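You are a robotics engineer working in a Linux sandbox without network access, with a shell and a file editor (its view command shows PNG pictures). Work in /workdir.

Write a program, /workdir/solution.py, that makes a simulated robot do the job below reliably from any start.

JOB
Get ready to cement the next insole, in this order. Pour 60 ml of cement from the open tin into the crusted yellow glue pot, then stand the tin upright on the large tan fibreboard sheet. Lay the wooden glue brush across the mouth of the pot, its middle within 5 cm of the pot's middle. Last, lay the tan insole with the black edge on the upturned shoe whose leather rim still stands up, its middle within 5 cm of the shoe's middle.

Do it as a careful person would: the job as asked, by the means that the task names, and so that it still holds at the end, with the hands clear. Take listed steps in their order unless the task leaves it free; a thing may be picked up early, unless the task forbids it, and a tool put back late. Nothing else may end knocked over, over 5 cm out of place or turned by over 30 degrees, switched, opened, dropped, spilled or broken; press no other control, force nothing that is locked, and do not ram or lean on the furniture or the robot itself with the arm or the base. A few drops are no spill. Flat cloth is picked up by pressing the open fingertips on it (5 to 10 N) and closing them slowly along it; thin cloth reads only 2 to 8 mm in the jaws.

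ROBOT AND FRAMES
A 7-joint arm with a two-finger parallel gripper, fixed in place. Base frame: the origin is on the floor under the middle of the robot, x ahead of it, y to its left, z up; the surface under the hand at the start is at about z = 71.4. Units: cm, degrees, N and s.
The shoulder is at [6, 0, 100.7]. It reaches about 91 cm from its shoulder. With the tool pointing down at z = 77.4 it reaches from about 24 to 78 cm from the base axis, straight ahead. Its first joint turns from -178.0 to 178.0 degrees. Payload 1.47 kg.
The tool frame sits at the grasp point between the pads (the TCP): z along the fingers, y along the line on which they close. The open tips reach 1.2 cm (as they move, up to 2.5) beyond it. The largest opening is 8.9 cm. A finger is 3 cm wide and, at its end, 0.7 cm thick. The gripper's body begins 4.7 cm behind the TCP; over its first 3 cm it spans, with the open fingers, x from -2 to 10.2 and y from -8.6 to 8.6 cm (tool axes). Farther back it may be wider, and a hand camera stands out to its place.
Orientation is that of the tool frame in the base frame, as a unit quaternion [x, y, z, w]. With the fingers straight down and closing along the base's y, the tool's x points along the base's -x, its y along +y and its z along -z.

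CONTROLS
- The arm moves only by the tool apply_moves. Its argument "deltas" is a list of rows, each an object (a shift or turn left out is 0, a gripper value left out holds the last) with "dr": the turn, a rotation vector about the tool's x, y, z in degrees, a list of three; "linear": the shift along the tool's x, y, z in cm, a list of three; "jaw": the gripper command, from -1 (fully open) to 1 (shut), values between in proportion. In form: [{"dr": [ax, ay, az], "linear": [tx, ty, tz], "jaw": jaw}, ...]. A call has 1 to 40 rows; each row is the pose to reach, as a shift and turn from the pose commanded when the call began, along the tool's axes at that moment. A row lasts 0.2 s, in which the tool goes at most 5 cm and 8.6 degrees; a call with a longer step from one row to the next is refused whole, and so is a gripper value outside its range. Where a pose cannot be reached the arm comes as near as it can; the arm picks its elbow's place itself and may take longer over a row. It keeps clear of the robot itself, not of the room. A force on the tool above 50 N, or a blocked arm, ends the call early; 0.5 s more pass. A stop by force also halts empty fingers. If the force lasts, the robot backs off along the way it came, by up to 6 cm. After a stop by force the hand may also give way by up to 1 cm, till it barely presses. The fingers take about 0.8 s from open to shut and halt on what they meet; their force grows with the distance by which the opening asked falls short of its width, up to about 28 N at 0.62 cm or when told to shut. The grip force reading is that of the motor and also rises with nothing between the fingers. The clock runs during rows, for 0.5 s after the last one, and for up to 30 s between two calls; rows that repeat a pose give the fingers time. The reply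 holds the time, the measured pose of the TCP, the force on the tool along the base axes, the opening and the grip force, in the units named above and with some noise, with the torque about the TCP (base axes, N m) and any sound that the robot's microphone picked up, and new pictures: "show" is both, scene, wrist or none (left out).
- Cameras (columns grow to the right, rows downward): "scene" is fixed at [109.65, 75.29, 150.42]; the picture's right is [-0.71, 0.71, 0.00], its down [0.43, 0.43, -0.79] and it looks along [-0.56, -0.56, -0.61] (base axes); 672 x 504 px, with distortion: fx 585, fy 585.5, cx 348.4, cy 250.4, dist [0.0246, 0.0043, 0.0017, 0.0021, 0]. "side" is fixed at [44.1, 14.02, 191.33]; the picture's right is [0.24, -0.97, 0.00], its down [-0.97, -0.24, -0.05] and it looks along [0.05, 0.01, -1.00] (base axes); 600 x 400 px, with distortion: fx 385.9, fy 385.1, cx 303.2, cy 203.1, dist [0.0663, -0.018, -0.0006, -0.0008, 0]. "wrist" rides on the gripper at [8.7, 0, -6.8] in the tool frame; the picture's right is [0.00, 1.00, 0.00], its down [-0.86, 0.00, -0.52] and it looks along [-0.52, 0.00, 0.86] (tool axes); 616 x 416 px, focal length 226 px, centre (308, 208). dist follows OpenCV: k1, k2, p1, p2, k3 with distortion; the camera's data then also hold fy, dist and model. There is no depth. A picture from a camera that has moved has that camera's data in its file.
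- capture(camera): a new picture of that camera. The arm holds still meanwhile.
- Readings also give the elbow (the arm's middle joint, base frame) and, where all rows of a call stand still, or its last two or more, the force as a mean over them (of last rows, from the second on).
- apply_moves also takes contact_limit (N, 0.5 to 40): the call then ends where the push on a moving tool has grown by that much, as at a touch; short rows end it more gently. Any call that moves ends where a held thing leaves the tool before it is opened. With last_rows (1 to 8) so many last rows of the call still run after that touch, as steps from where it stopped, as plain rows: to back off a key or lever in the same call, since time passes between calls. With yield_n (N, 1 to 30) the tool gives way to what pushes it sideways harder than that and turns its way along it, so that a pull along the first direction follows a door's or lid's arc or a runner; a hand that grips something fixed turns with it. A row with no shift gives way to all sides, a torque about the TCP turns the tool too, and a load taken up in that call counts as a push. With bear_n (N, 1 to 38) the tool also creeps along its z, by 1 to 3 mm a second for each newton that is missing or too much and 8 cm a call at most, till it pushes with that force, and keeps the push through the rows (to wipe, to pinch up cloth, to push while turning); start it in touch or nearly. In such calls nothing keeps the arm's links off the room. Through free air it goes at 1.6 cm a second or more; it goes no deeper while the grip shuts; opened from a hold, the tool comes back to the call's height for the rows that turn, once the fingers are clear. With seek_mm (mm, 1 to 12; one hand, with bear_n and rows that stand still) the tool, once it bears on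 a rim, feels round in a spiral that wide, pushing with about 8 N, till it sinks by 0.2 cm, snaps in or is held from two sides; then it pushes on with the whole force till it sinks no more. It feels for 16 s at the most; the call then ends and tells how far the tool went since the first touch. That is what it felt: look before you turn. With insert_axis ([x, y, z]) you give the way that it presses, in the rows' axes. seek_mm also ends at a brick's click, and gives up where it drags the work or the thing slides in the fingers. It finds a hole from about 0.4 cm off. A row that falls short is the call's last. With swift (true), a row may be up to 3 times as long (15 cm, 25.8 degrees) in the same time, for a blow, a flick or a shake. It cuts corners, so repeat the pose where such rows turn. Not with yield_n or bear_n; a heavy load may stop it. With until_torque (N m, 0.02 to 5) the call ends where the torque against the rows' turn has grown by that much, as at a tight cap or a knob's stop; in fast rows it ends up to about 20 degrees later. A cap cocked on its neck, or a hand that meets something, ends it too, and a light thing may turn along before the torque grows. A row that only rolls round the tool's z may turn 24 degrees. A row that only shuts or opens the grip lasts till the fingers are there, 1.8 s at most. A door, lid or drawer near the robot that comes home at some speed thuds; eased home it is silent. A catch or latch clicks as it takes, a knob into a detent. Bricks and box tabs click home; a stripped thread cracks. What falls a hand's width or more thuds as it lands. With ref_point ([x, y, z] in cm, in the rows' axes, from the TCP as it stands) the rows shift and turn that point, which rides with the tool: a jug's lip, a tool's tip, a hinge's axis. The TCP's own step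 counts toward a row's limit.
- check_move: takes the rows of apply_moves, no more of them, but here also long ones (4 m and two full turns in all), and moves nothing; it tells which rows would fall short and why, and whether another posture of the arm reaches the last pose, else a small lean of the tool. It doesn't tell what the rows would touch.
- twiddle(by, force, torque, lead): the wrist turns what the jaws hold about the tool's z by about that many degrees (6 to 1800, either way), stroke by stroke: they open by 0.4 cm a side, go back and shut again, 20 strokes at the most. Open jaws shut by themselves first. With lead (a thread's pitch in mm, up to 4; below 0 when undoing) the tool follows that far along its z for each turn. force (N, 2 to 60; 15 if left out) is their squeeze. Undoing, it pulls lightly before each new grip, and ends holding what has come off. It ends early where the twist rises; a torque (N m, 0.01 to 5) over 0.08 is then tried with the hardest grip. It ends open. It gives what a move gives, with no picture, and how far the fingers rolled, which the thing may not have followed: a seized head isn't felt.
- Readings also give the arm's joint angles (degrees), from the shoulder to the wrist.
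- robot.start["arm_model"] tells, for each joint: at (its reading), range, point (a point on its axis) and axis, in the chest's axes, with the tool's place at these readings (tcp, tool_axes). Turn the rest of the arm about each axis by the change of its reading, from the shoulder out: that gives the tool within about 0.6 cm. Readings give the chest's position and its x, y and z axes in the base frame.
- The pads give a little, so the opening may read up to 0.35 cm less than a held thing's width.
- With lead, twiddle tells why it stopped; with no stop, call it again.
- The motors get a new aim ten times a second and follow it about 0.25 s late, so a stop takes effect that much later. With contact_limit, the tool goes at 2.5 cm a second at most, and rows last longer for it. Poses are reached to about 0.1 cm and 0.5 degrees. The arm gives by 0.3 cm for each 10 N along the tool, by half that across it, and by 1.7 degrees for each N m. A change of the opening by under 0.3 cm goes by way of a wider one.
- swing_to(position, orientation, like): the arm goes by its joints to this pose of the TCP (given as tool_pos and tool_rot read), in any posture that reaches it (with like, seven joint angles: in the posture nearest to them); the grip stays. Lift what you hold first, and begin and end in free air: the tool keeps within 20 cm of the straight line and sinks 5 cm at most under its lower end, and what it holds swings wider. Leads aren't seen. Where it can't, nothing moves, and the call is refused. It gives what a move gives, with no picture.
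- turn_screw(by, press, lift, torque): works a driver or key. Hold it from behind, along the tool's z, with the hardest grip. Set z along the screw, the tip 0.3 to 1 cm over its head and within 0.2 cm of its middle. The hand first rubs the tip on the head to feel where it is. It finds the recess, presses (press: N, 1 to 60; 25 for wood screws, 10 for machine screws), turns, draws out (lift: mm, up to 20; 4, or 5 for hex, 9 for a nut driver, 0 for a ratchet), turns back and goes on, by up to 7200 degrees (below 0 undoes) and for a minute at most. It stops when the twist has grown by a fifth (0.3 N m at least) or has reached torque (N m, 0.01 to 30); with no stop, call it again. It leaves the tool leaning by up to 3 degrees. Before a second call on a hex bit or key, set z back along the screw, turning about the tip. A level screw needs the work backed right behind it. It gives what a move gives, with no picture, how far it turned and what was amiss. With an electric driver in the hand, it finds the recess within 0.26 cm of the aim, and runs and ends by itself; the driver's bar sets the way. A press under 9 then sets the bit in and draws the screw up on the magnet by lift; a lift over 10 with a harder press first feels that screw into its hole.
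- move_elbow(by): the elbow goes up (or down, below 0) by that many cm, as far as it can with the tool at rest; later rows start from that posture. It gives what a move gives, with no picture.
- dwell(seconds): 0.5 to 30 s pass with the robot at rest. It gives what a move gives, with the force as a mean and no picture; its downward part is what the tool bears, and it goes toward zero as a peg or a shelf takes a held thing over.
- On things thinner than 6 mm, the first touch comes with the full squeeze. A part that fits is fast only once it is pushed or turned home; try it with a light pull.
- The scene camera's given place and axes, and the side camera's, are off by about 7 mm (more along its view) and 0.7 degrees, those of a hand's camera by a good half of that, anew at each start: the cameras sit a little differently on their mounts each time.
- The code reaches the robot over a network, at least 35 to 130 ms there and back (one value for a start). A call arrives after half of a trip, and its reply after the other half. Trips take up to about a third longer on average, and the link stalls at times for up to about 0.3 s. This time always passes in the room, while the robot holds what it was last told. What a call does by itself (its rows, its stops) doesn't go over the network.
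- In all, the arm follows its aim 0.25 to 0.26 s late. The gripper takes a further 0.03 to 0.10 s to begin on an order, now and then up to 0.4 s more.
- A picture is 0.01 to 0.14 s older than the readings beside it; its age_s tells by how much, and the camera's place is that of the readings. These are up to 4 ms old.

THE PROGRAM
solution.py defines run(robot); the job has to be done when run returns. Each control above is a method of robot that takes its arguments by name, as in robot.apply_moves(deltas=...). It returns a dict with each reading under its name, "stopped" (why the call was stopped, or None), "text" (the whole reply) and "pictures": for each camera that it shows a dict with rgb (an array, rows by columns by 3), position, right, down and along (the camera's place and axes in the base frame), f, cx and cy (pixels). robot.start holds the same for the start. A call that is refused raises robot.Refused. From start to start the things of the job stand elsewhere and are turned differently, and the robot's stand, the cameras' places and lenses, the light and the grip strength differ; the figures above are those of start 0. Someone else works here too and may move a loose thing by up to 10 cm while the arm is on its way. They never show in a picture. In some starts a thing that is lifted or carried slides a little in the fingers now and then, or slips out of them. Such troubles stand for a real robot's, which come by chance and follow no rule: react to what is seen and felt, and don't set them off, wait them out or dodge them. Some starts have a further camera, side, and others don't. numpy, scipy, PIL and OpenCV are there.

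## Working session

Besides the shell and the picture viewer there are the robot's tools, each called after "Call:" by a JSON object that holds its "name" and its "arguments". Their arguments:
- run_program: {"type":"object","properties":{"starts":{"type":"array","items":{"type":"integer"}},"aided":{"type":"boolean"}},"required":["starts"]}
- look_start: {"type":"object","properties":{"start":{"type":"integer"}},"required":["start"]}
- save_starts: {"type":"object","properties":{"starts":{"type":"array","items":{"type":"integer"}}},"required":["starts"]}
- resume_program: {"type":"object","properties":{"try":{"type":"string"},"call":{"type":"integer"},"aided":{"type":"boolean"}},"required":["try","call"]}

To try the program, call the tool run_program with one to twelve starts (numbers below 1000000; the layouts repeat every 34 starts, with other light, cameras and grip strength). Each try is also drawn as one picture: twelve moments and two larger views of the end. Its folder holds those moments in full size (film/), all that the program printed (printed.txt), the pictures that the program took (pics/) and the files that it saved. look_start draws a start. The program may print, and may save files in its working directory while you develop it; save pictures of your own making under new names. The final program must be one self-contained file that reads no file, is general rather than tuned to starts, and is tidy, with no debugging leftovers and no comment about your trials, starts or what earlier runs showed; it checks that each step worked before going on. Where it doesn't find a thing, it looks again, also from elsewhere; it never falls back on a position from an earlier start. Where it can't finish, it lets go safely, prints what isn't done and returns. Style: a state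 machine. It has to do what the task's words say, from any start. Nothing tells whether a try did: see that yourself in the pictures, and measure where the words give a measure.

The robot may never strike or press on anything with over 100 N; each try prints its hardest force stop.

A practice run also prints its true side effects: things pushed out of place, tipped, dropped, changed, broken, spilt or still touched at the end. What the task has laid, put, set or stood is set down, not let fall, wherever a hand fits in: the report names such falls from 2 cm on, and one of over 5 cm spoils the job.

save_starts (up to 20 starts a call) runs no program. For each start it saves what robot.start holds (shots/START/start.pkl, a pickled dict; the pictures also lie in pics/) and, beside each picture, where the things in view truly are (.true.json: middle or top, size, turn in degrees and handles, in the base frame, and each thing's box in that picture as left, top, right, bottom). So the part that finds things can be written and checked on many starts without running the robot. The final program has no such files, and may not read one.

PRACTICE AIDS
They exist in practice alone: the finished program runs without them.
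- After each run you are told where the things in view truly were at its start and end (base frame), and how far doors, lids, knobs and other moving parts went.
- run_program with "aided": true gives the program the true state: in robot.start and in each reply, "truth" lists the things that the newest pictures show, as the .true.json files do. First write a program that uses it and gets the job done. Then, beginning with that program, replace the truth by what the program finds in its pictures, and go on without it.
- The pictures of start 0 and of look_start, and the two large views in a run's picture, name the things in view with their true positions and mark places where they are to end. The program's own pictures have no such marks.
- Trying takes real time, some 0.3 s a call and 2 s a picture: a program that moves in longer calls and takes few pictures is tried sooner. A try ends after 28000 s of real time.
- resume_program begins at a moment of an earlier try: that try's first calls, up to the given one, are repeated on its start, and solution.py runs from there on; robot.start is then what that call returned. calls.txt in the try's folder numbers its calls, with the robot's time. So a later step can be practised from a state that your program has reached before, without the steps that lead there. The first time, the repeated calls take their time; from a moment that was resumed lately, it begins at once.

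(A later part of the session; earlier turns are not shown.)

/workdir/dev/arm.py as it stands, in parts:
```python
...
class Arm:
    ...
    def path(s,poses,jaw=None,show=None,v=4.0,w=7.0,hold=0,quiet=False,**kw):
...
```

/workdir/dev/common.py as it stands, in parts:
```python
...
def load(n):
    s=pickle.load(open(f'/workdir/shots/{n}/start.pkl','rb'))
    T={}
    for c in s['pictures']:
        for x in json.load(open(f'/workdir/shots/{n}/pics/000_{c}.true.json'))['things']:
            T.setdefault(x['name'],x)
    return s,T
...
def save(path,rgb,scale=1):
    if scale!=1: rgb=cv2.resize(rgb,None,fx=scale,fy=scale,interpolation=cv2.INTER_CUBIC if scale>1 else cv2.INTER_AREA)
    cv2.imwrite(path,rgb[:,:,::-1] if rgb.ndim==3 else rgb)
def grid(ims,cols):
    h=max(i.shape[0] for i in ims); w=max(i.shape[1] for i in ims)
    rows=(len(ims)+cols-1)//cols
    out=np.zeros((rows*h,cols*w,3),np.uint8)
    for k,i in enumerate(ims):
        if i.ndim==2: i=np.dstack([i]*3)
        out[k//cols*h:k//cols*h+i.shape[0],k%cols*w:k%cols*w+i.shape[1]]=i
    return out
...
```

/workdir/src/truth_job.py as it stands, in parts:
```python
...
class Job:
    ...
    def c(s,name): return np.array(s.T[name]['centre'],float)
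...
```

Call:
{"name": "run_program", "arguments": {"starts": [0,3,9], "aided": true}}

```text
start 0: the program ran to its end; ended at 317 s after 82 calls; force stops 0; side effects: none; picture: runs/013_start0/film.png
truly, at the start (base frame, cm): cement tin middle [45.3, -17.8, 77.5], turned 23.0 degrees; yellow glue pot middle [47.5, 38.3, 75.3], turned -120.0 degrees; tan fibreboard sheet middle [49.5, 55.6, 72.1], turned -90.0 degrees; glue brush middle [40.9, 4.4, 72.4], turned -90.0 degrees; leather-backed tan insole middle [56.6, 10.0, 75.3], turned -75.0 degrees; cemented black shoe middle [80.0, -7.0, 78.4], turned 90.0 degrees; curved fibreboard strip middle [45.3, 10.4, 72.2], turned -90.0 degrees; lighter button middle [47.4, 23.1, 72.6], slid to -0.0 (shut 0.0, open 0.4); bent red copper wire middle [50.4, 19.5, 72.3], turned -89.0 degrees; blue lighter middle [46.8, 26.5, 72.5], turned -70.0 degrees; red wire end middle [43.5, 31.1, 72.1], turned -90.0 degrees; plain tan insole middle [57.9, 10.6, 74.3], turned -102.0 degrees; black 28 cm right-foot rubber sole middle [60.5, 15.2, 74.6], turned -36.0 degrees; packet of tacks middle [53.8, 7.0, 72.3], turned -62.0 degrees; wide fibreboard strip middle [55.3, 11.7, 72.1], turned -90.0 degrees; fibreboard sliver middle [51.7, -0.1, 72.1], turned -90.0 degrees
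truly, at the end (base frame, cm): cement tin middle [49.3, 55.4, 77.7], turned -83.0 degrees; yellow glue pot middle [47.5, 38.3, 75.3], turned -120.0 degrees; tan fibreboard sheet middle [49.5, 55.6, 72.1], turned -90.0 degrees; glue brush middle [47.2, 39.0, 79.0], turned -53.0 degrees; leather-backed tan insole middle [80.0, -7.2, 84.2], turned 90.0 degrees; cemented black shoe middle [80.0, -7.0, 78.4], turned 90.0 degrees; cemented shoe right side margin middle [76.1, -1.9, 83.8], turned to 70.4 degrees (shut 0.0, open 72.0); cemented shoe right waist margin middle [77.6, -8.9, 83.6], turned to 72.2 degrees (shut 0.0, open 72.0); cemented shoe right toe margin middle [76.7, 4.0, 83.9], turned to 72.8 degrees (shut 0.0, open 72.0); cemented shoe right quarter margin middle [77.2, -15.4, 83.6], turned to 71.9 degrees (shut 0.0, open 72.0); cemented shoe left waist margin middle [83.3, -8.9, 83.6], turned to 72.0 degrees (shut 0.0, open 72.0); cemented shoe left side margin middle [84.2, -1.9, 83.8], turned to 72.9 degrees (shut 0.0, open 72.0); cemented shoe right heel corner margin middle [77.6, -19.5, 83.6], turned to 72.0 degrees (shut 0.0, open 72.0); cemented shoe toe tip margin middle [79.7, 6.9, 83.9], turned to 71.9 degrees (shut 0.0, open 72.0); cemented shoe left toe margin middle [82.8, 4.0, 83.9], turned to 74.3 degrees (shut 0.0, open 72.0); cemented shoe left quarter margin middle [83.1, -15.4, 83.6], turned to 73.0 degrees (shut 0.0, open 72.0)
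truly, parts that move: lighter button slides from 0 (shut) to 4 (open) mm: -0 at the start, -0 to -0 on the way, -0 at the end; cemented shoe right toe margin turns from 0 (shut) to 72 (open) degrees: 72 at the start, 72 to 72.8 on the way, 72.8 at the end; lasting pincers handle turns from 0 (shut) to 32 (open) degrees: 3.9 at the start, 3.9 to 3.9 on the way, 3.9 at the end; left stove knob turns from 0 (shut) to 150 (open) degrees: 0 at the start, 0 to 0 on the way, 0 at the end; tack pulling nippers handle turns from 0 (shut) to 32 (open) degrees: 4 at the start, 4 to 4 on the way, 4 at the end; cemented shoe right quarter margin turns from 0 (shut) to 72 (open) degrees: 72 at the start, 71.9 to 72 on the way, 71.9 at the end; cemented shoe right heel corner margin turns from 0 (shut) to 72 (open) degrees: 72 at the start, 72 to 72 on the way, 72 at the end; cemented shoe right waist margin turns from 0 (shut) to 72 (open) degrees: 72 at the start, 72 to 72.2 on the way, 72.2 at the end

start 3: the program ran to its end; ended at 325 s after 83 calls; force stops 0; side effects: none; picture: runs/013_start3/film.png
truly, at the start (base frame, cm): cement tin middle [50.8, -4.7, 77.5], turned 78.0 degrees; yellow glue pot middle [52.5, 48.3, 75.3], turned -120.0 degrees; tan fibreboard sheet middle [54.5, 65.6, 72.1], turned -90.0 degrees; glue brush middle [45.9, 14.4, 72.4], turned -90.0 degrees; leather-backed tan insole middle [61.6, 20.0, 75.3], turned -75.0 degrees; cemented black shoe middle [85.0, 3.0, 78.4], turned 90.0 degrees; red wire end middle [48.5, 41.1, 72.1], turned -90.0 degrees; blue lighter middle [51.8, 36.5, 72.5], turned -70.0 degrees; lighter button middle [52.4, 33.1, 72.6], slid to -0.0 (shut 0.0, open 0.4); bent red copper wire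 middle [55.4, 29.5, 72.3], turned -89.0 degrees; curved fibreboard strip middle [50.3, 20.4, 72.2], turned -90.0 degrees; clear plastic bag middle [58.9, 42.2, 73.2]; black 28 cm right-foot rubber sole middle [65.5, 25.2, 74.6], turned -36.0 degrees; black 28 cm right-foot rubber sole middle [66.6, 27.5, 73.0], turned -34.0 degrees; wide fibreboard strip middle [60.3, 21.7, 72.1], turned -90.0 degrees; plain tan insole middle [62.9, 20.6, 74.3], turned -102.0 degrees
truly, at the end (base frame, cm): cement tin middle [52.3, 62.6, 77.7], turned -39.0 degrees; yellow glue pot middle [52.5, 48.3, 75.3], turned -120.0 degrees; tan fibreboard sheet middle [54.5, 65.6, 72.1], turned -90.0 degrees; glue brush middle [52.3, 48.8, 79.0], turned -55.0 degrees; leather-backed tan insole middle [85.4, 2.9, 84.9], turned 86.0 degrees; cemented black shoe middle [85.0, 3.0, 78.4], turned 90.0 degrees; cemented shoe right side margin middle [81.1, 8.1, 83.8], turned to 71.3 degrees (shut 0.0, open 72.0); cemented shoe right waist margin middle [82.6, 1.1, 83.6], turned to 70.8 degrees (shut 0.0, open 72.0); cemented shoe right quarter margin middle [82.2, -5.5, 83.6], turned to 71.9 degrees (shut 0.0, open 72.0); cemented shoe right toe margin middle [81.7, 14.0, 83.9], turned to 72.0 degrees (shut 0.0, open 72.0); cemented shoe left waist margin middle [88.3, 1.1, 83.6], turned to 72.0 degrees (shut 0.0, open 72.0); cemented shoe right heel corner margin middle [82.6, -9.5, 83.6], turned to 70.1 degrees (shut 0.0, open 72.0); cemented shoe left side margin middle [89.1, 8.1, 83.8], turned to 71.3 degrees (shut 0.0, open 72.0); cemented shoe left quarter margin middle [88.0, -5.4, 83.6], turned to 71.9 degrees (shut 0.0, open 72.0); cemented shoe toe tip margin middle [84.7, 16.9,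 83.9], turned to 71.9 degrees (shut 0.0, open 72.0); cemented shoe heel back margin middle [85.0, -11.0, 83.6], turned to 72.0 degrees (shut 0.0, open 72.0)
truly, parts that move: lighter button slides from 0 (shut) to 4 (open) mm: -0 at the start, -0 to -0 on the way, -0 at the end; lasting pincers handle turns from 0 (shut) to 32 (open) degrees: 3.9 at the start, 3.9 to 3.9 on the way, 3.9 at the end; left stove knob turns from 0 (shut) to 150 (open) degrees: 0 at the start, 0 to 0 on the way, 0 at the end; tack pulling nippers handle turns from 0 (shut) to 32 (open) degrees: 4 at the start, 4 to 4 on the way, 4 at the end; cemented shoe right quarter margin turns from 0 (shut) to 72 (open) degrees: 72 at the start, 71.9 to 72 on the way, 71.9 at the end; cemented shoe right heel corner margin turns from 0 (shut) to 72 (open) degrees: 72 at the start, 70.1 to 72 on the way, 70.1 at the end; cemented shoe right waist margin turns from 0 (shut) to 72 (open) degrees: 72 at the start, 70.8 to 72 on the way, 70.8 at the end; cemented shoe right side margin turns from 0 (shut) to 72 (open) degrees: 72 at the start, 33.5 to 72 on the way, 71.3 at the end

start 9: the program ran to its end; ended at 317 s after 82 calls; force stops 0; side effects: none; picture: runs/013_start9/film.png
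truly, at the start (base frame, cm): cement tin middle [54.3, 9.1, 77.5], turned 10.0 degrees; yellow glue pot middle [13.5, 53.5, 75.3], turned -75.0 degrees; tan fibreboard sheet middle [2.7, 67.3, 72.1], turned -45.0 degrees; glue brush middle [32.9, 24.9, 72.4], turned -45.0 degrees; leather-backed tan insole middle [40.0, 40.1, 75.3], turned -30.0 degrees; cemented black shoe middle [68.5, 44.6, 78.4], turned 135.0 degrees; red wire end middle [15.8, 45.7, 72.1], turned -45.0 degrees; blue lighter middle [21.4, 44.8, 72.5], turned -25.0 degrees; clear plastic bag middle [22.3, 53.8, 73.2]
truly, at the end (base frame, cm): cement tin middle [2.7, 67.0, 77.7], turned -92.0 degrees; yellow glue pot middle [13.5, 53.5, 75.3], turned -75.0 degrees; tan fibreboard sheet middle [2.7, 67.3, 72.1], turned -45.0 degrees; glue brush middle [12.8, 53.7, 79.0], turned -9.0 degrees; leather-backed tan insole middle [68.5, 44.5, 84.2], turned 136.0 degrees; cemented black shoe middle [68.5, 44.5, 78.4], turned 135.0 degrees; cemented shoe right side margin middle [62.2, 45.5, 83.8], turned to 69.0 degrees (shut 0.0, open 72.0); cemented shoe right waist margin middle [68.2, 41.6, 83.6], turned to 69.7 degrees (shut 0.0, open 72.0); cemented shoe right toe margin middle [58.4, 50.0, 83.9], turned to 71.4 degrees (shut 0.0, open 72.0); cemented shoe right quarter margin middle [72.6, 36.6, 83.6], turned to 70.9 degrees (shut 0.0, open 72.0); cemented shoe left waist margin middle [72.3, 45.6, 83.6], turned to 72.0 degrees (shut 0.0, open 72.0); cemented shoe left side margin middle [67.9, 51.1, 83.8], turned to 71.9 degrees (shut 0.0, open 72.0); cemented shoe toe tip margin middle [58.5, 54.2, 83.9], turned to 71.9 degrees (shut 0.0, open 72.0); cemented shoe left toe margin middle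 [62.8, 54.3, 83.9], turned to 73.2 degrees (shut 0.0, open 72.0); cemented shoe right heel corner margin middle [75.7, 34.0, 83.6], turned to 72.0 degrees (shut 0.0, open 72.0); cemented shoe left quarter margin middle [76.7, 40.8, 83.6], turned to 72.9 degrees (shut 0.0, open 72.0)
truly, parts that move: lighter button slides from 0 (shut) to 4 (open) mm: -0 at the start, -0 to -0 on the way, -0 at the end; lasting pincers handle turns from 0 (shut) to 32 (open) degrees: 3.9 at the start, 3.9 to 3.9 on the way, 3.9 at the end; left stove knob turns from 0 (shut) to 150 (open) degrees: 0 at the start, 0 to 0 on the way, 0 at the end; tack pulling nippers handle turns from 0 (shut) to 32 (open) degrees: 4 at the start, 4 to 4 on the way, 4 at the end; cemented shoe right heel corner margin turns from 0 (shut) to 72 (open) degrees: 72 at the start, 72 to 72 on the way, 72 at the end; cemented shoe right quarter margin turns from 0 (shut) to 72 (open) degrees: 72 at the start, 70.9 to 72 on the way, 70.9 at the end; cemented shoe right side margin turns from 0 (shut) to 72 (open) degrees: 72 at the start, 54.5 to 72 on the way, 69 at the end; cemented shoe right toe margin turns from 0 (shut) to 72 (open) degrees: 72 at the start, 71.3 to 72 on the way, 71.4 at the end
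```

```bash
cd /workdir; for d in runs/013*; do echo $d; grep -v survey $d/log.txt; done
```

```text
runs/013_start0
    0 start        [69, -33, -30, 119, -16, 90, -137] 8.87 0.1 
mid 10.122990835337825 42.697669844475044
   25 tin far      [13, -3, -37, 118, -2, 64, -88] 8.87 0.1 
time: 26.0
tool_pos: [47.78, -18.84, 97.71]
tool_rot: [0.84, 0.542, -0.001, 0.0]
wrist_force: [-0.5, 0.0, 0.5]
ft_torque: [-0.01, 0.02, -0.04]
opening
   26 elbow        [13, -3, -37, 118, -2, 64, -88] 8.87 0.1 
   28 tin near     [12, 6, -37, 127, 5, 48, -94] 2.61 0.1 
touch False
   34 tin held     [11, 9, -36, 129, 7, 44, -95] 0.81 28.0 in hand [ 0.1  -2.61  6.17] tilt 1
   37 tin up       [11, -2, -35, 120, -2, 62, -89] 0.81 27.4 in hand [ 0.08 -2.62  6.23] tilt 1
weight 2.62
   48 station      [50, 7, 4, 109, -1, 63, -90] 0.75 28.3 in hand [-0.01 -2.6   6.19] tilt 1
   48 elbow        [50, 7, 4, 109, -1, 63, -90] 0.75 28.3 in hand [-0.01 -2.6   6.19] tilt 1
az 30.0 12.697669844475058 [np.float64(2.7), np.float64(2.5)]
   54 tilted       [60, -7, -6, 161, 1, -39, -92] 0.75 27.3 in hand [ 0.07 -9.    2.97] tilt 1
   54 elbow        [60, -7, -6, 161, 1, -39, -92] 0.75 27.3 in hand [ 0.07 -9.    2.97] tilt 1
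   58 beside       [41, 27, -16, 130, -58, -56, -63] 0.75 27.6 in hand [ 0.03 -2.64  6.2 ] tilt 64
time: 58.4
tool_pos: [45.26, 41.37, 92.41]
tool_rot: [0.127, 0.833, 0.533, 0.083]
wrist_force: [0.4, -0.4, -3.8]
ft_torque: [-0.14, 0.06, -0.02]
openi
   58 elbow        [41, 27, -16, 130, -58, -56, -63] 0.75 28.3 in hand [ 0.03 -2.65  6.21] tilt 64
   61 over         [37, 35, -16, 123, -60, -60, -63] 0.75 28.2 in hand [-0.05 -2.63  6.21] tilt 64
w0 2.64
   95 tip 76.0     [34, 43, -13, 125, -51, -74, -74] 0.75 27.7 in hand [-0.03 -2.62  6.18] tilt 74
ml 23
  123 tip 80.2     [33, 47, -12, 124, -49, -80, -77] 0.75 27.9 in hand [ 0.02 -2.65  6.2 ] tilt 78
ml 39
  151 tip 82.5     [32, 49, -10, 123, -49, -82, -78] 0.75 28.1 in hand [-0.04 -2.63  6.16] tilt 81
ml 57
  177 poured       [35, 34, -14, 124, -60, -59, -64] 0.75 27.7 in hand [-0.03 -2.65  6.23] tilt 64
  186 upright      [48, 13, 6, 104, -2, 63, -89] 0.75 27.7 in hand [-0.06 -2.58  6.17] tilt 1
  195 spun         [57, 7, -3, 110, 0, 63, 90] 0.75 27.8 in hand [ 0.   -2.6   6.17] tilt 1
  195 elbow        [57, 7, -3, 110, 0, 63, 90] 0.75 27.8 in hand [ 0.   -2.6   6.17] tilt 1
lean 0
  199 over sheet   [57, 40, -7, 74, 5, 67, 87] 0.75 28.0 in hand [-0.03 -2.6   6.17] tilt 1
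touch True [-0.06 -0.02 -0.04]
  203 down         [56, 50, -7, 64, 5, 66, 88] 0.75 28.1 in hand [-0.13  0.24  1.21] tilt 1
  209 released     [56, 48, -7, 60, 5, 72, 88] 2.78 0.2 in hand [-1.00e-02 -2.52e+00  1.12e+01] tilt 0
  211 tin stood    [57, 30, -7, 79, 4, 71, 88] 8.87 0.1 
{'name': 'cement tin', 'centre': [49.3, 55.4, 77.7], 'size': [9.0, 9.0, 11.0], 'yaw': -83.0, 'tilt': 0, 'foot_top_z': [72.2, 83.2]}
  224 brush far    [25, -18, -18, 147, -7, 50, -77] 8.87 0.0 
time: 224.5
tool_pos: [40.88, 4.27, 89.48]
tool_rot: [0.707, 0.707, -0.001, 0.001]
wrist_force: [1.1, 0.2, 0.0]
ft_torque: [0.03, 0.0, -0.02]
opening:
  224 elbow        [25, -18, -18, 147, -7, 50, -77] 8.87 0.1 
  227 brush near   [27, -1, -19, 154, 0, 27, -82] 2.84 0.0 
touch True [ 0.12 -0.05  0.19]
  235 brush held   [26, 1, -19, 153, 0, 26, -83] 2.3 28.0 in hand [ 0.15 -0.01  2.41] tilt 0
  238 brush up     [24, -18, -17, 147, -7, 51, -78] 2.3 28.1 in hand [0.09 0.   2.44] tilt 0
  243 station      [49, 10, 5, 113, -1, 57, -89] 2.3 27.4 in hand [0.1  0.03 2.47] tilt 0
  243 elbow        [49, 10, 5, 113, -1, 57, -89] 2.3 27.4 in hand [0.1  0.03 2.47] tilt 0
brush az 67.69766984447506 20 2.896880612959554
  246 over pot     [47, 11, -1, 130, -8, 19, -74] 2.3 27.7 in hand [0.13 0.01 2.46] tilt 20
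touch True [ 0.   -0.05  0.7 ]
  249 down         [46, 20, -2, 127, -5, 13, -79] 2.3 28.4 in hand [ 2.18 -0.75 -2.54] tilt 20
  254 released     [46, 11, -2, 130, -5, 19, -79] 3.23 0.2 in hand [ 0.09 -0.02  7.79] tilt 0
  257 brush laid   [48, 9, 6, 113, -1, 57, -89] 8.91 0.0 
{'name': 'glue brush', 'centre': [47.2, 39.0, 79.0], 'size': [17.3, 2.6, 0.8], 'yaw': -53.0, 'tilt': 0, 'foot_top_z': [78.6, 79.4]}
  264 shoe         [6, 12, -7, 114, -2, 25, -29] 8.91 0.1 
  267 shoe         [4, 18, -14, 108, 18, 20, 18] 8.91 0.1 
  272 insole far   [22, -8, -8, 141, -3, 22, 2] 8.91 0.1 
  276 insole mid   [21, 14, -4, 113, -6, 53, -88] 8.91 0.0 
  276 elbow        [21, 14, -4, 113, -6, 53, -88] 8.91 0.0 
  278 insole near  [23, 22, -7, 116, -5, 42, -88] 6.22 0.3 
touch True [0.06 0.05 0.62]
  286 insole held  [23, 23, -6, 116, -6, 42, -87] 4.91 27.5 in hand [-2.9  -0.5   2.64] tilt 7
  289 insole up    [22, 10, -5, 106, -6, 64, -89] 4.91 27.2 in hand [-2.86 -0.43  2.69] tilt 7
{'name': 'plain tan insole', 'centre': [57.3, 10.6, 74.3], 'size': [26.2, 6.9, 0.3], 'yaw': -105.0, 'tilt': 12, 'foot_top_z': [71.7, 76.9]}
  299 shoe again   [23, 18, -32, 103, 13, 47, 73] 4.91 27.5 in hand [-2.78 -0.45  2.79] tilt 21
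time: 300.2
tool_pos: [66.11, -5.5, 95.88]
tool_rot: [0.719, -0.683, 0.101, -0.081]
wrist_force: [-0.4, -0.6, -1.2]
ft_torque: [-0.03, 0.0, -0.04]
ope
  300 elbow        [23, 18, -32, 103, 13, 47, 73] 4.91 27.5 in hand [-2.74 -0.42  2.79] tilt 21
lean 8
  303 over shoe    [6, 49, -26, 59, 22, 68, 69] 4.91 27.1 in hand [-2.81 -0.51  2.8 ] tilt 16
touch True [-0.   -0.01  0.89]
  308 down         [1, 62, -24, 41, 23, 72, 72] 4.88 27.1 in hand [-2.89 -0.5   2.27] tilt 10
{'name': 'leather-backed tan insole', 'centre': [80.0, -7.0, 85.9], 'size': [26.2, 7.5, 0.7], 'yaw': 89.0, 'tilt': 10, 'foot_top_z': [83.4, 88.4]}
  313 released     [0, 60, -24, 35, 22, 79, 73] 5.76 0.1 in hand [-2.73 -0.25  8.91] tilt 20
{'name': 'leather-backed tan insole', 'centre': [80.0, -7.2, 84.2], 'size': [26.2, 7.5, 0.7], 'yaw': 90.0, 'tilt': 20, 'foot_top_z': [82.3, 86.1]}
  317 insole laid  [17, 12, -23, 113, 9, 26, 29] 8.89 0.0 
runs/013_start3
    0 start        [46, 2, 0, 102, 0, 76, -134] 8.87 0.1 
mid 20.5740217881178 46.08231931370313
   26 tin far      [-1, 1, -5, 113, 0, 65, -90] 8.87 0.1 
   26 elbow        [-1, 1, -5, 113, 0, 65, -90] 8.87 0.1 
   29 tin near     [-1, 8, -5, 123, 1, 49, -90] 2.61 0.1 
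touch False
   35 tin held     [-2, 10, -4, 125, 1, 45, -91] 0.78 27.5 in hand [ 0.04 -2.79  6.09] tilt 2
   38 tin up       [-2, 2, -4, 115, 0, 63, -90] 0.78 28.0 in hand [ 0.12 -2.73  6.1 ] tilt 2
weight 2.61
   49 station      [37, 30, 25, 80, -13, 73, -82] 0.78 28.2 in hand [ 0.09 -2.78  6.17] tilt 2
time: 49.8
tool_pos: [40.37, 50.15, 95.96]
tool_rot: [0.297, 0.955, -0.001, -0.001]
wrist_force: [0.0, -0.4, -2.4]
ft_torque: [0.05, -0.06, 0.0]
openi
   50 elbow        [37, 30, 25, 80, -13, 73, -82] 0.78 28.4 in hand [ 0.09 -2.78  6.17] tilt 2
az 25.999999999999993 12.082319313703124 [np.float64(2.6), np.float64(2.4)]
   56 tilted       [98, 14, -48, 140, -16, -36, -70] 0.78 27.7 in hand [ 0.17 -9.41  2.68] tilt 2
time: 56.5
tool_pos: [39.74, 49.09, 99.43]
tool_rot: [0.25, 0.806, 0.513, 0.158]
wrist_force: [-0.2, -0.2, -3.1]
ft_torque: [-0.1, 0.06, 0.01]
opening
   56 elbow        [97, 14, -48, 140, -16, -36, -70] 0.78 27.7 in hand [ 0.17 -9.39  2.66] tilt 2
   60 beside       [56, 43, -31, 103, -57, -54, -42] 0.78 27.3 in hand [ 0.07 -2.75  6.11] tilt 63
time: 61.4
tool_pos: [50.42, 51.39, 92.5]
tool_rot: [0.132, 0.832, 0.533, 0.084]
wrist_force: [0.8, 0.6, -2.5]
ft_torque: [-0.12, -0.01, 0.03]
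opening
   61 elbow        [39, 39, -8, 105, -60, -45, -53] 0.78 27.6 in hand [ 0.08 -2.79  6.13] tilt 63
   64 over         [36, 45, -8, 99, -61, -46, -52] 0.78 27.4 in hand [ 0.03 -2.72  6.17] tilt 63
w0 2.62
   98 tip 76.0     [36, 52, -7, 102, -48, -60, -66] 0.78 28.1 in hand [ 0.09 -2.74  6.19] tilt 74
ml 11
  126 tip 81.0     [35, 55, -6, 102, -45, -67, -70] 0.78 27.7 in hand [ 0.11 -2.75  6.15] tilt 79
ml 40
  155 tip 83.2     [34, 57, -4, 100, -45, -69, -72] 0.78 28.1 in hand [ 0.09 -2.68  6.12] tilt 81
ml 68
  182 poured       [35, 45, -6, 100, -62, -46, -53] 0.78 27.6 in hand [ 0.07 -2.76  6.14] tilt 63
  191 upright      [45, 36, 16, 71, -10, 74, -84] 0.78 27.5 in hand [ 0.04 -2.7   6.24] tilt 1
  201 spun         [63, 28, -10, 80, 5, 72, 87] 0.78 28.0 in hand [ 0.03 -2.64  6.21] tilt 1
  201 elbow        [63, 28, -10, 80, 5, 72, 87] 0.78 28.0 in hand [ 0.03 -2.64  6.21] tilt 1
lean 9
  204 over sheet   [59, 48, -9, 63, 8, 61, 86] 0.78 28.1 in hand [ 0.12 -2.66  6.2 ] tilt 10
touch True [ 0.04 -0.04 -0.24]
  208 down         [57, 61, -8, 47, 8, 63, 87] 0.78 27.9 in hand [-0.04 -0.5   0.32] tilt 10
  215 released     [57, 57, -8, 47, 8, 68, 87] 6.31 0.0 in hand [-0.05 -2.5  11.5 ] tilt 0
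  218 tin stood    [60, 36, -9, 73, 6, 63, 86] 8.87 0.1 
{'name': 'cement tin', 'centre': [52.3, 62.6, 77.7], 'size': [9.0, 9.0, 11.0], 'yaw': -39.0, 'tilt': 0, 'foot_top_z': [72.2, 83.2]}
  230 brush far    [16, -3, 4, 133, 0, 50, -70] 8.87 0.1 
  230 elbow        [16, -3, 4, 133, 0, 50, -70] 8.87 0.1 
  232 brush near   [16, 11, 4, 138, -2, 32, -69] 2.75 0.0 
touch True [-0.14  0.04  0.17]
  241 brush held   [16, 12, 4, 139, -2, 29, -68] 2.22 27.6 in hand [-0.11  0.03  2.38] tilt 0
  244 brush up     [15, -4, 5, 133, 0, 50, -70] 2.22 27.7 in hand [-0.02  0.01  2.36] tilt 0
  249 station      [39, 30, 21, 85, -11, 66, -84] 2.22 28.0 in hand [-0.08 -0.02  2.38] tilt 0
time: 250.2
tool_pos: [40.54, 50.06, 92.18]
tool_rot: [0.295, 0.956, 0.001, -0.001]
wrist_force: [-0.2, -0.6, 0.0]
ft_torque: [-0.01, 0.01, -0.01]
ope
  250 elbow        [39, 30, 21, 85, -11, 66, -84] 2.22 28.0 in hand [-0.09 -0.02  2.38] tilt 0
brush az 66.08231931370312 20 2.9290427350215933
  253 over pot     [39, 29, 11, 103, -20, 30, -62] 2.22 28.2 in hand [-0.12  0.01  2.4 ] tilt 20
touch True [ 0.1  -0.    0.61]
  257 down         [38, 37, 10, 99, -21, 26, -64] 2.22 27.6 in hand [ 1.78 -0.97 -2.51] tilt 20
  263 released     [36, 29, 12, 103, -19, 30, -65] 3.23 0.2 in hand [-0.1  -0.07  7.74] tilt 0
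  265 brush laid   [38, 31, 23, 84, -13, 67, -82] 8.87 0.1 
{'name': 'glue brush', 'centre': [52.3, 48.8, 79.0], 'size': [17.3, 2.6, 0.8], 'yaw': -55.0, 'tilt': 0, 'foot_top_z': [78.6, 79.4]}
  271 shoe         [4, 20, 2, 102, -6, 27, -27] 8.87 0.1 
  275 shoe         [4, 26, -7, 96, 13, 23, 22] 8.87 0.1 
  279 insole far   [19, 6, 4, 124, -1, 25, 1] 8.87 0.1 
  283 insole mid   [16, 30, 11, 90, -13, 62, -76] 8.87 0.1 
  283 elbow        [16, 30, 11, 90, -13, 62, -76] 8.87 0.1 
  285 insole near  [16, 36, 10, 94, -15, 53, -74] 6.22 0.1 
touch True [ 0.14 -0.05  0.58]
  293 insole held  [16, 37, 10, 93, -15, 52, -74] 4.94 27.8 in hand [-2.73 -0.41  2.57] tilt 7
  296 insole up    [15, 27, 12, 82, -12, 73, -78] 4.94 26.9 in hand [-2.76 -0.44  2.61] tilt 7
{'name': 'plain tan insole', 'centre': [62.2, 20.6, 74.3], 'size': [26.2, 6.9, 0.3], 'yaw': -106.0, 'tilt': 12, 'foot_top_z': [71.7, 76.9]}
  307 shoe again   [18, 26, -20, 90, 10, 51, 83] 4.94 26.9 in hand [-2.75 -0.51  2.56] tilt 18
time: 307.7
tool_pos: [70.99, 2.44, 95.98]
tool_rot: [0.72, -0.682, 0.095, -0.09]
wrist_force: [0.1, -0.4, 0.3]
ft_torque: [0.01, 0.0, 0.01]
opening: 
  308 elbow        [18, 26, -20, 90, 10, 51, 83] 4.94 27.0 in hand [-2.74 -0.51  2.56] tilt 18
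lean 18
  311 over shoe    [9, 49, -16, 61, 16, 54, 80] 4.94 26.7 in hand [-2.74 -0.5   2.63] tilt 20
touch True [ 0.09 -0.02  0.19]
  316 down         [7, 61, -16, 45, 16, 57, 82] 4.89 27.4 in hand [-2.8  -0.43  2.19] tilt 18
{'name': 'leather-backed tan insole', 'centre': [84.9, 3.2, 85.9], 'size': [26.2, 7.5, 0.7], 'yaw': 88.0, 'tilt': 18, 'foot_top_z': [83.0, 88.8]}
  322 released     [8, 53, -16, 51, 15, 59, 81] 5.81 0.1 in hand [-2.61 -0.74  8.19] tilt 1
{'name': 'leather-backed tan insole', 'centre': [85.4, 2.9, 84.9], 'size': [26.2, 7.5, 0.7], 'yaw': 86.0, 'tilt': 1, 'foot_top_z': [84.3, 85.5]}
  325 insole laid  [11, 20, -9, 101, 5, 29, 32] 8.89 0.1 
runs/013_start9
    0 start        [95, -7, 2, 102, 0, 85, -84] 8.88 0.0 
mid 53.17824327634854 82.0210051188033
   24 tin far      [36, 10, -27, 104, 5, 67, -93] 8.88 0.1 
time: 25.2
tool_pos: [57.04, 9.76, 97.85]
tool_rot: [0.639, 0.769, 0.0, 0.003]
wrist_force: [-0.8, 0.4, -0.1]
ft_torque: [-0.02, 0.03, 0.01]
opening: 
   25 elbow        [36, 10, -27, 104, 5, 67, -93] 8.88 0.1 
   27 tin near     [36, 17, -28, 113, 10, 53, -97] 2.54 0.1 
touch False
   34 tin held     [36, 19, -26, 115, 11, 48, -98] 0.85 28.1 in hand [ 0.07 -2.79  6.11] tilt 2
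   37 tin up       [36, 11, -27, 106, 5, 64, -94] 0.85 27.9 in hand [ 0.08 -2.76  6.08] tilt 2
weight 2.55
   48 station      [81, 3, 14, 115, -1, 62, -90] 0.85 28.1 in hand [-0.01 -2.73  6.07] tilt 2
   48 elbow        [81, 3, 14, 115, -1, 62, -90] 0.85 28.1 in hand [-0.01 -2.73  6.07] tilt 2
az 30.0 7.021005118803316 [np.float64(2.3), np.float64(2.1)]
   54 tilted       [110, -12, -13, 166, 5, -39, -96] 0.85 27.7 in hand [ 0.19 -9.27  2.87] tilt 2
   54 elbow        [110, -12, -13, 166, 5, -39, -96] 0.85 27.7 in hand [ 0.19 -9.27  2.87] tilt 2
   58 beside       [93, 27, -32, 134, -58, -63, -61] 0.85 28.1 in hand [ 0.03 -2.77  6.17] tilt 63
time: 58.8
tool_pos: [9.77, 54.52, 92.37]
tool_rot: [-0.162, 0.828, 0.528, -0.102]
wrist_force: [-0.4, 0.1, -2.6]
ft_torque: [-0.13, -0.08, 0.0]
openi
   59 elbow        [85, 25, -23, 135, -58, -59, -64] 0.85 27.9 in hand [ 0.03 -2.73  6.14] tilt 63
   61 over         [81, 33, -22, 129, -59, -63, -65] 0.85 27.7 in hand [ 0.06 -2.73  6.11] tilt 63
w0 2.61
   96 tip 76.0     [77, 43, -18, 129, -50, -79, -74] 0.8 27.9 in hand [-0.   -2.77  6.12] tilt 74
ml 15
  123 tip 80.9     [75, 47, -15, 128, -48, -85, -78] 0.8 27.8 in hand [ 0.07 -2.78  6.11] tilt 79
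ml 40
  152 tip 83.1     [72, 49, -12, 127, -49, -86, -80] 0.8 27.8 in hand [ 0.06 -2.72  6.09] tilt 81
ml 61
  178 poured       [76, 32, -16, 130, -59, -61, -67] 0.8 27.7 in hand [ 0.09 -2.74  6.09] tilt 63
  187 upright      [90, 8, 4, 110, 0, 61, -89] 0.8 27.9 in hand [ 0.1  -2.74  6.09] tilt 1
  197 spun         [91, 2, 3, 115, 0, 62, 90] 0.8 28.0 in hand [ 0.01 -2.67  6.08] tilt 1
  197 elbow        [91, 2, 3, 115, 0, 62, 90] 0.8 28.0 in hand [ 0.01 -2.67  6.08] tilt 1
lean 0
  200 over sheet   [90, 32, 3, 85, -2, 62, 91] 0.8 27.8 in hand [ 0.04 -2.75  6.18] tilt 2
touch True [ 0.07  0.01 -0.09]
  204 down         [91, 42, 3, 78, -2, 60, 91] 0.8 27.9 in hand [-0.11  0.05  1.06] tilt 2
  209 released     [91, 39, 3, 74, -2, 66, 91] 2.81 0.0 in hand [ 0.02 -2.52 11.1 ] tilt 0
  212 tin stood    [90, 23, 4, 89, -2, 68, 92] 8.88 0.0 
{'name': 'cement tin', 'centre': [2.7, 67.0, 77.7], 'size': [9.0, 9.0, 11.0], 'yaw': -92.0, 'tilt': 0, 'foot_top_z': [72.2, 83.2]}
  224 brush far    [60, -14, -17, 144, -5, 50, -88] 8.88 0.0 
time: 224.8
tool_pos: [33.17, 25.24, 89.64]
tool_rot: [0.38, 0.925, 0.0, 0.0]
wrist_force: [1.0, 0.6, -0.1]
ft_torque: [0.02, -0.03, 0.01]
opening: 8.
  225 elbow        [60, -14, -17, 144, -5, 50, -88] 8.88 0.2 
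  227 brush near   [60, 2, -17, 151, 1, 28, -93] 2.84 0.1 
touch True [-0.11  0.08  0.16]
  235 brush held   [59, 3, -16, 150, 2, 27, -94] 2.23 28.5 in hand [-0.08  0.04  2.37] tilt 0
  238 brush up     [57, -15, -14, 144, -4, 51, -89] 2.23 27.8 in hand [-0.08 -0.02  2.38] tilt 0
  243 station      [83, 5, 12, 119, -1, 56, -89] 2.23 28.0 in hand [-0.09 -0.03  2.37] tilt 1
  243 elbow        [83, 5, 12, 119, -1, 56, -89] 2.23 28.0 in hand [-0.09 -0.03  2.37] tilt 1
brush az 67.02100511880332 20 2.909735373851739
  246 over pot     [78, 7, 7, 136, -6, 17, -82] 2.23 27.6 in hand [-0.11  0.01  2.37] tilt 20
touch True [-0.08  0.1   0.61]
  250 down         [79, 16, 3, 132, -4, 12, -86] 2.23 27.9 in hand [ 1.84 -0.65 -2.38] tilt 20
  255 released     [78, 7, 5, 135, -3, 18, -86] 3.19 0.1 in hand [-0.1  -0.13  7.68] tilt 0
  257 brush laid   [82, 5, 12, 119, -1, 56, -89] 8.88 0.1 
{'name': 'glue brush', 'centre': [12.8, 53.7, 79.0], 'size': [17.3, 2.6, 0.8], 'yaw': -9.0, 'tilt': 0, 'foot_top_z': [78.6, 79.4]}
  264 shoe         [36, 16, 3, 108, -6, 26, -26] 8.88 0.0 
  268 shoe         [39, 22, -8, 103, 13, 21, 21] 8.88 0.0 
  272 insole far   [53, -7, 0, 139, 0, 23, 0] 8.88 0.1 
  276 insole mid   [54, 15, 2, 111, -8, 53, -92] 8.88 0.1 
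  276 elbow        [54, 15, 2, 111, -8, 53, -92] 8.88 0.1 
  278 insole near  [53, 22, 2, 116, -10, 42, -90] 6.17 0.1 
touch True [0.1  0.07 0.59]
  286 insole held  [53, 23, 3, 115, -11, 41, -90] 4.91 27.2 in hand [-2.87 -0.42  2.61] tilt 7
  289 insole up    [51, 11, 5, 105, -8, 64, -94] 4.91 27.0 in hand [-2.84 -0.39  2.6 ] tilt 7
{'name': 'plain tan insole', 'centre': [40.1, 40.9, 74.3], 'size': [26.2, 6.9, 0.3], 'yaw': -60.0, 'tilt': 12, 'foot_top_z': [71.7, 76.9]}
  299 shoe again   [54, 21, -21, 97, 10, 48, 71] 4.91 27.4 in hand [-2.82 -0.44  2.56] tilt 20
time: 300.2
tool_pos: [57.04, 36.49, 96.02]
tool_rot: [0.925, -0.356, 0.073, -0.11]
wrist_force: [-0.5, 0.3, 0.6]
ft_torque: [-0.02, -0.02, 0.01]
open
  300 elbow        [54, 21, -21, 97, 10, 48, 71] 4.91 27.4 in hand [-2.82 -0.44  2.56] tilt 20
lean 14
  303 over shoe    [41, 49, -16, 59, 18, 60, 67] 4.91 26.9 in hand [-2.81 -0.41  2.59] tilt 18
touch False [-0.01 -0.11 -0.03]
  309 down         [38, 61, -15, 44, 18, 63, 68] 4.86 26.8 in hand [-2.82 -0.48  1.75] tilt 13
{'name': 'leather-backed tan insole', 'centre': [68.4, 44.4, 85.8], 'size': [26.2, 7.5, 0.7], 'yaw': 135.0, 'tilt': 13, 'foot_top_z': [84.4, 87.2]}
  314 released     [39, 55, -15, 47, 17, 66, 68] 5.84 0.0 in hand [-2.87 -0.19  8.39] tilt 20
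{'name': 'leather-backed tan insole', 'centre': [68.5, 44.5, 84.2], 'size': [26.2, 7.5, 0.7], 'yaw': 136.0, 'tilt': 20, 'foot_top_z': [82.3, 86.1]}
  317 insole laid  [50, 16, -15, 107, 8, 28, 30] 8.85 0.1 
```

```bash
cd /workdir; cat > dev/logs.py <<'EOF'
import pickle,cv2,numpy as np
def getlog(d):
    L=pickle.load(open(f'/workdir/runs/{d}/log.pkl','rb'))
    for e in L:
        p=e['pic']; p['rgb']=cv2.imdecode(p.pop('png'),1)
        for k in ['position','right','down','along']: p[k]=np.array(p[k])
        e['T']={t['name']:t for t in e['truth'] or []}
    return L
def sheet(es,cols,path,scale=1):
    from common import grid,save
    ims=[]
    for e in es:
        im=e['pic']['rgb'].copy(); cv2.putText(im,e['label'],(5,18),0,0.6,(255,0,0),2); ims.append(im)
    save(path,grid(ims,cols),scale)
EOF
python3 -c "
import sys; sys.path.insert(0,'dev')
from logs import *
L=getlog('013_start0'); print([(i,e['label']) for i,e in enumerate(L)])
sheet(L[3:15],3,'out/a.png',0.85); sheet(L[18:30],3,'out/b.png',0.85);  sheet(L[30:],3,'out/c.png',0.85)
"
```

```text
[(0, 'start'), (1, 'start'), (2, 'start'), (3, 'survey'), (4, 'survey'), (5, 'survey'), (6, 'survey'), (7, 'survey'), (8, 'tin far'), (9, 'tin near'), (10, 'tin held'), (11, 'tin up'), (12, 'station'), (13, 'beside'), (14, 'over'), (15, 'tip 76.0'), (16, 'tip 80.2'), (17, 'tip 82.5'), (18, 'poured'), (19, 'upright'), (20, 'spun'), (21, 'over sheet'), (22, 'released'), (23, 'tin stood'), (24, 'brush far'), (25, 'brush near'), (26, 'brush held'), (27, 'brush up'), (28, 'station'), (29, 'over pot'), (30, 'released'), (31, 'brush laid'), (32, 'shoe'), (33, 'shoe'), (34, 'insole far'), (35, 'insole mid'), (36, 'insole near'), (37, 'insole held'), (38, 'insole up'), (39, 'shoe again'), (40, 'over shoe'), (41, 'down'), (42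, 'released'), (43, 'insole laid')]
```

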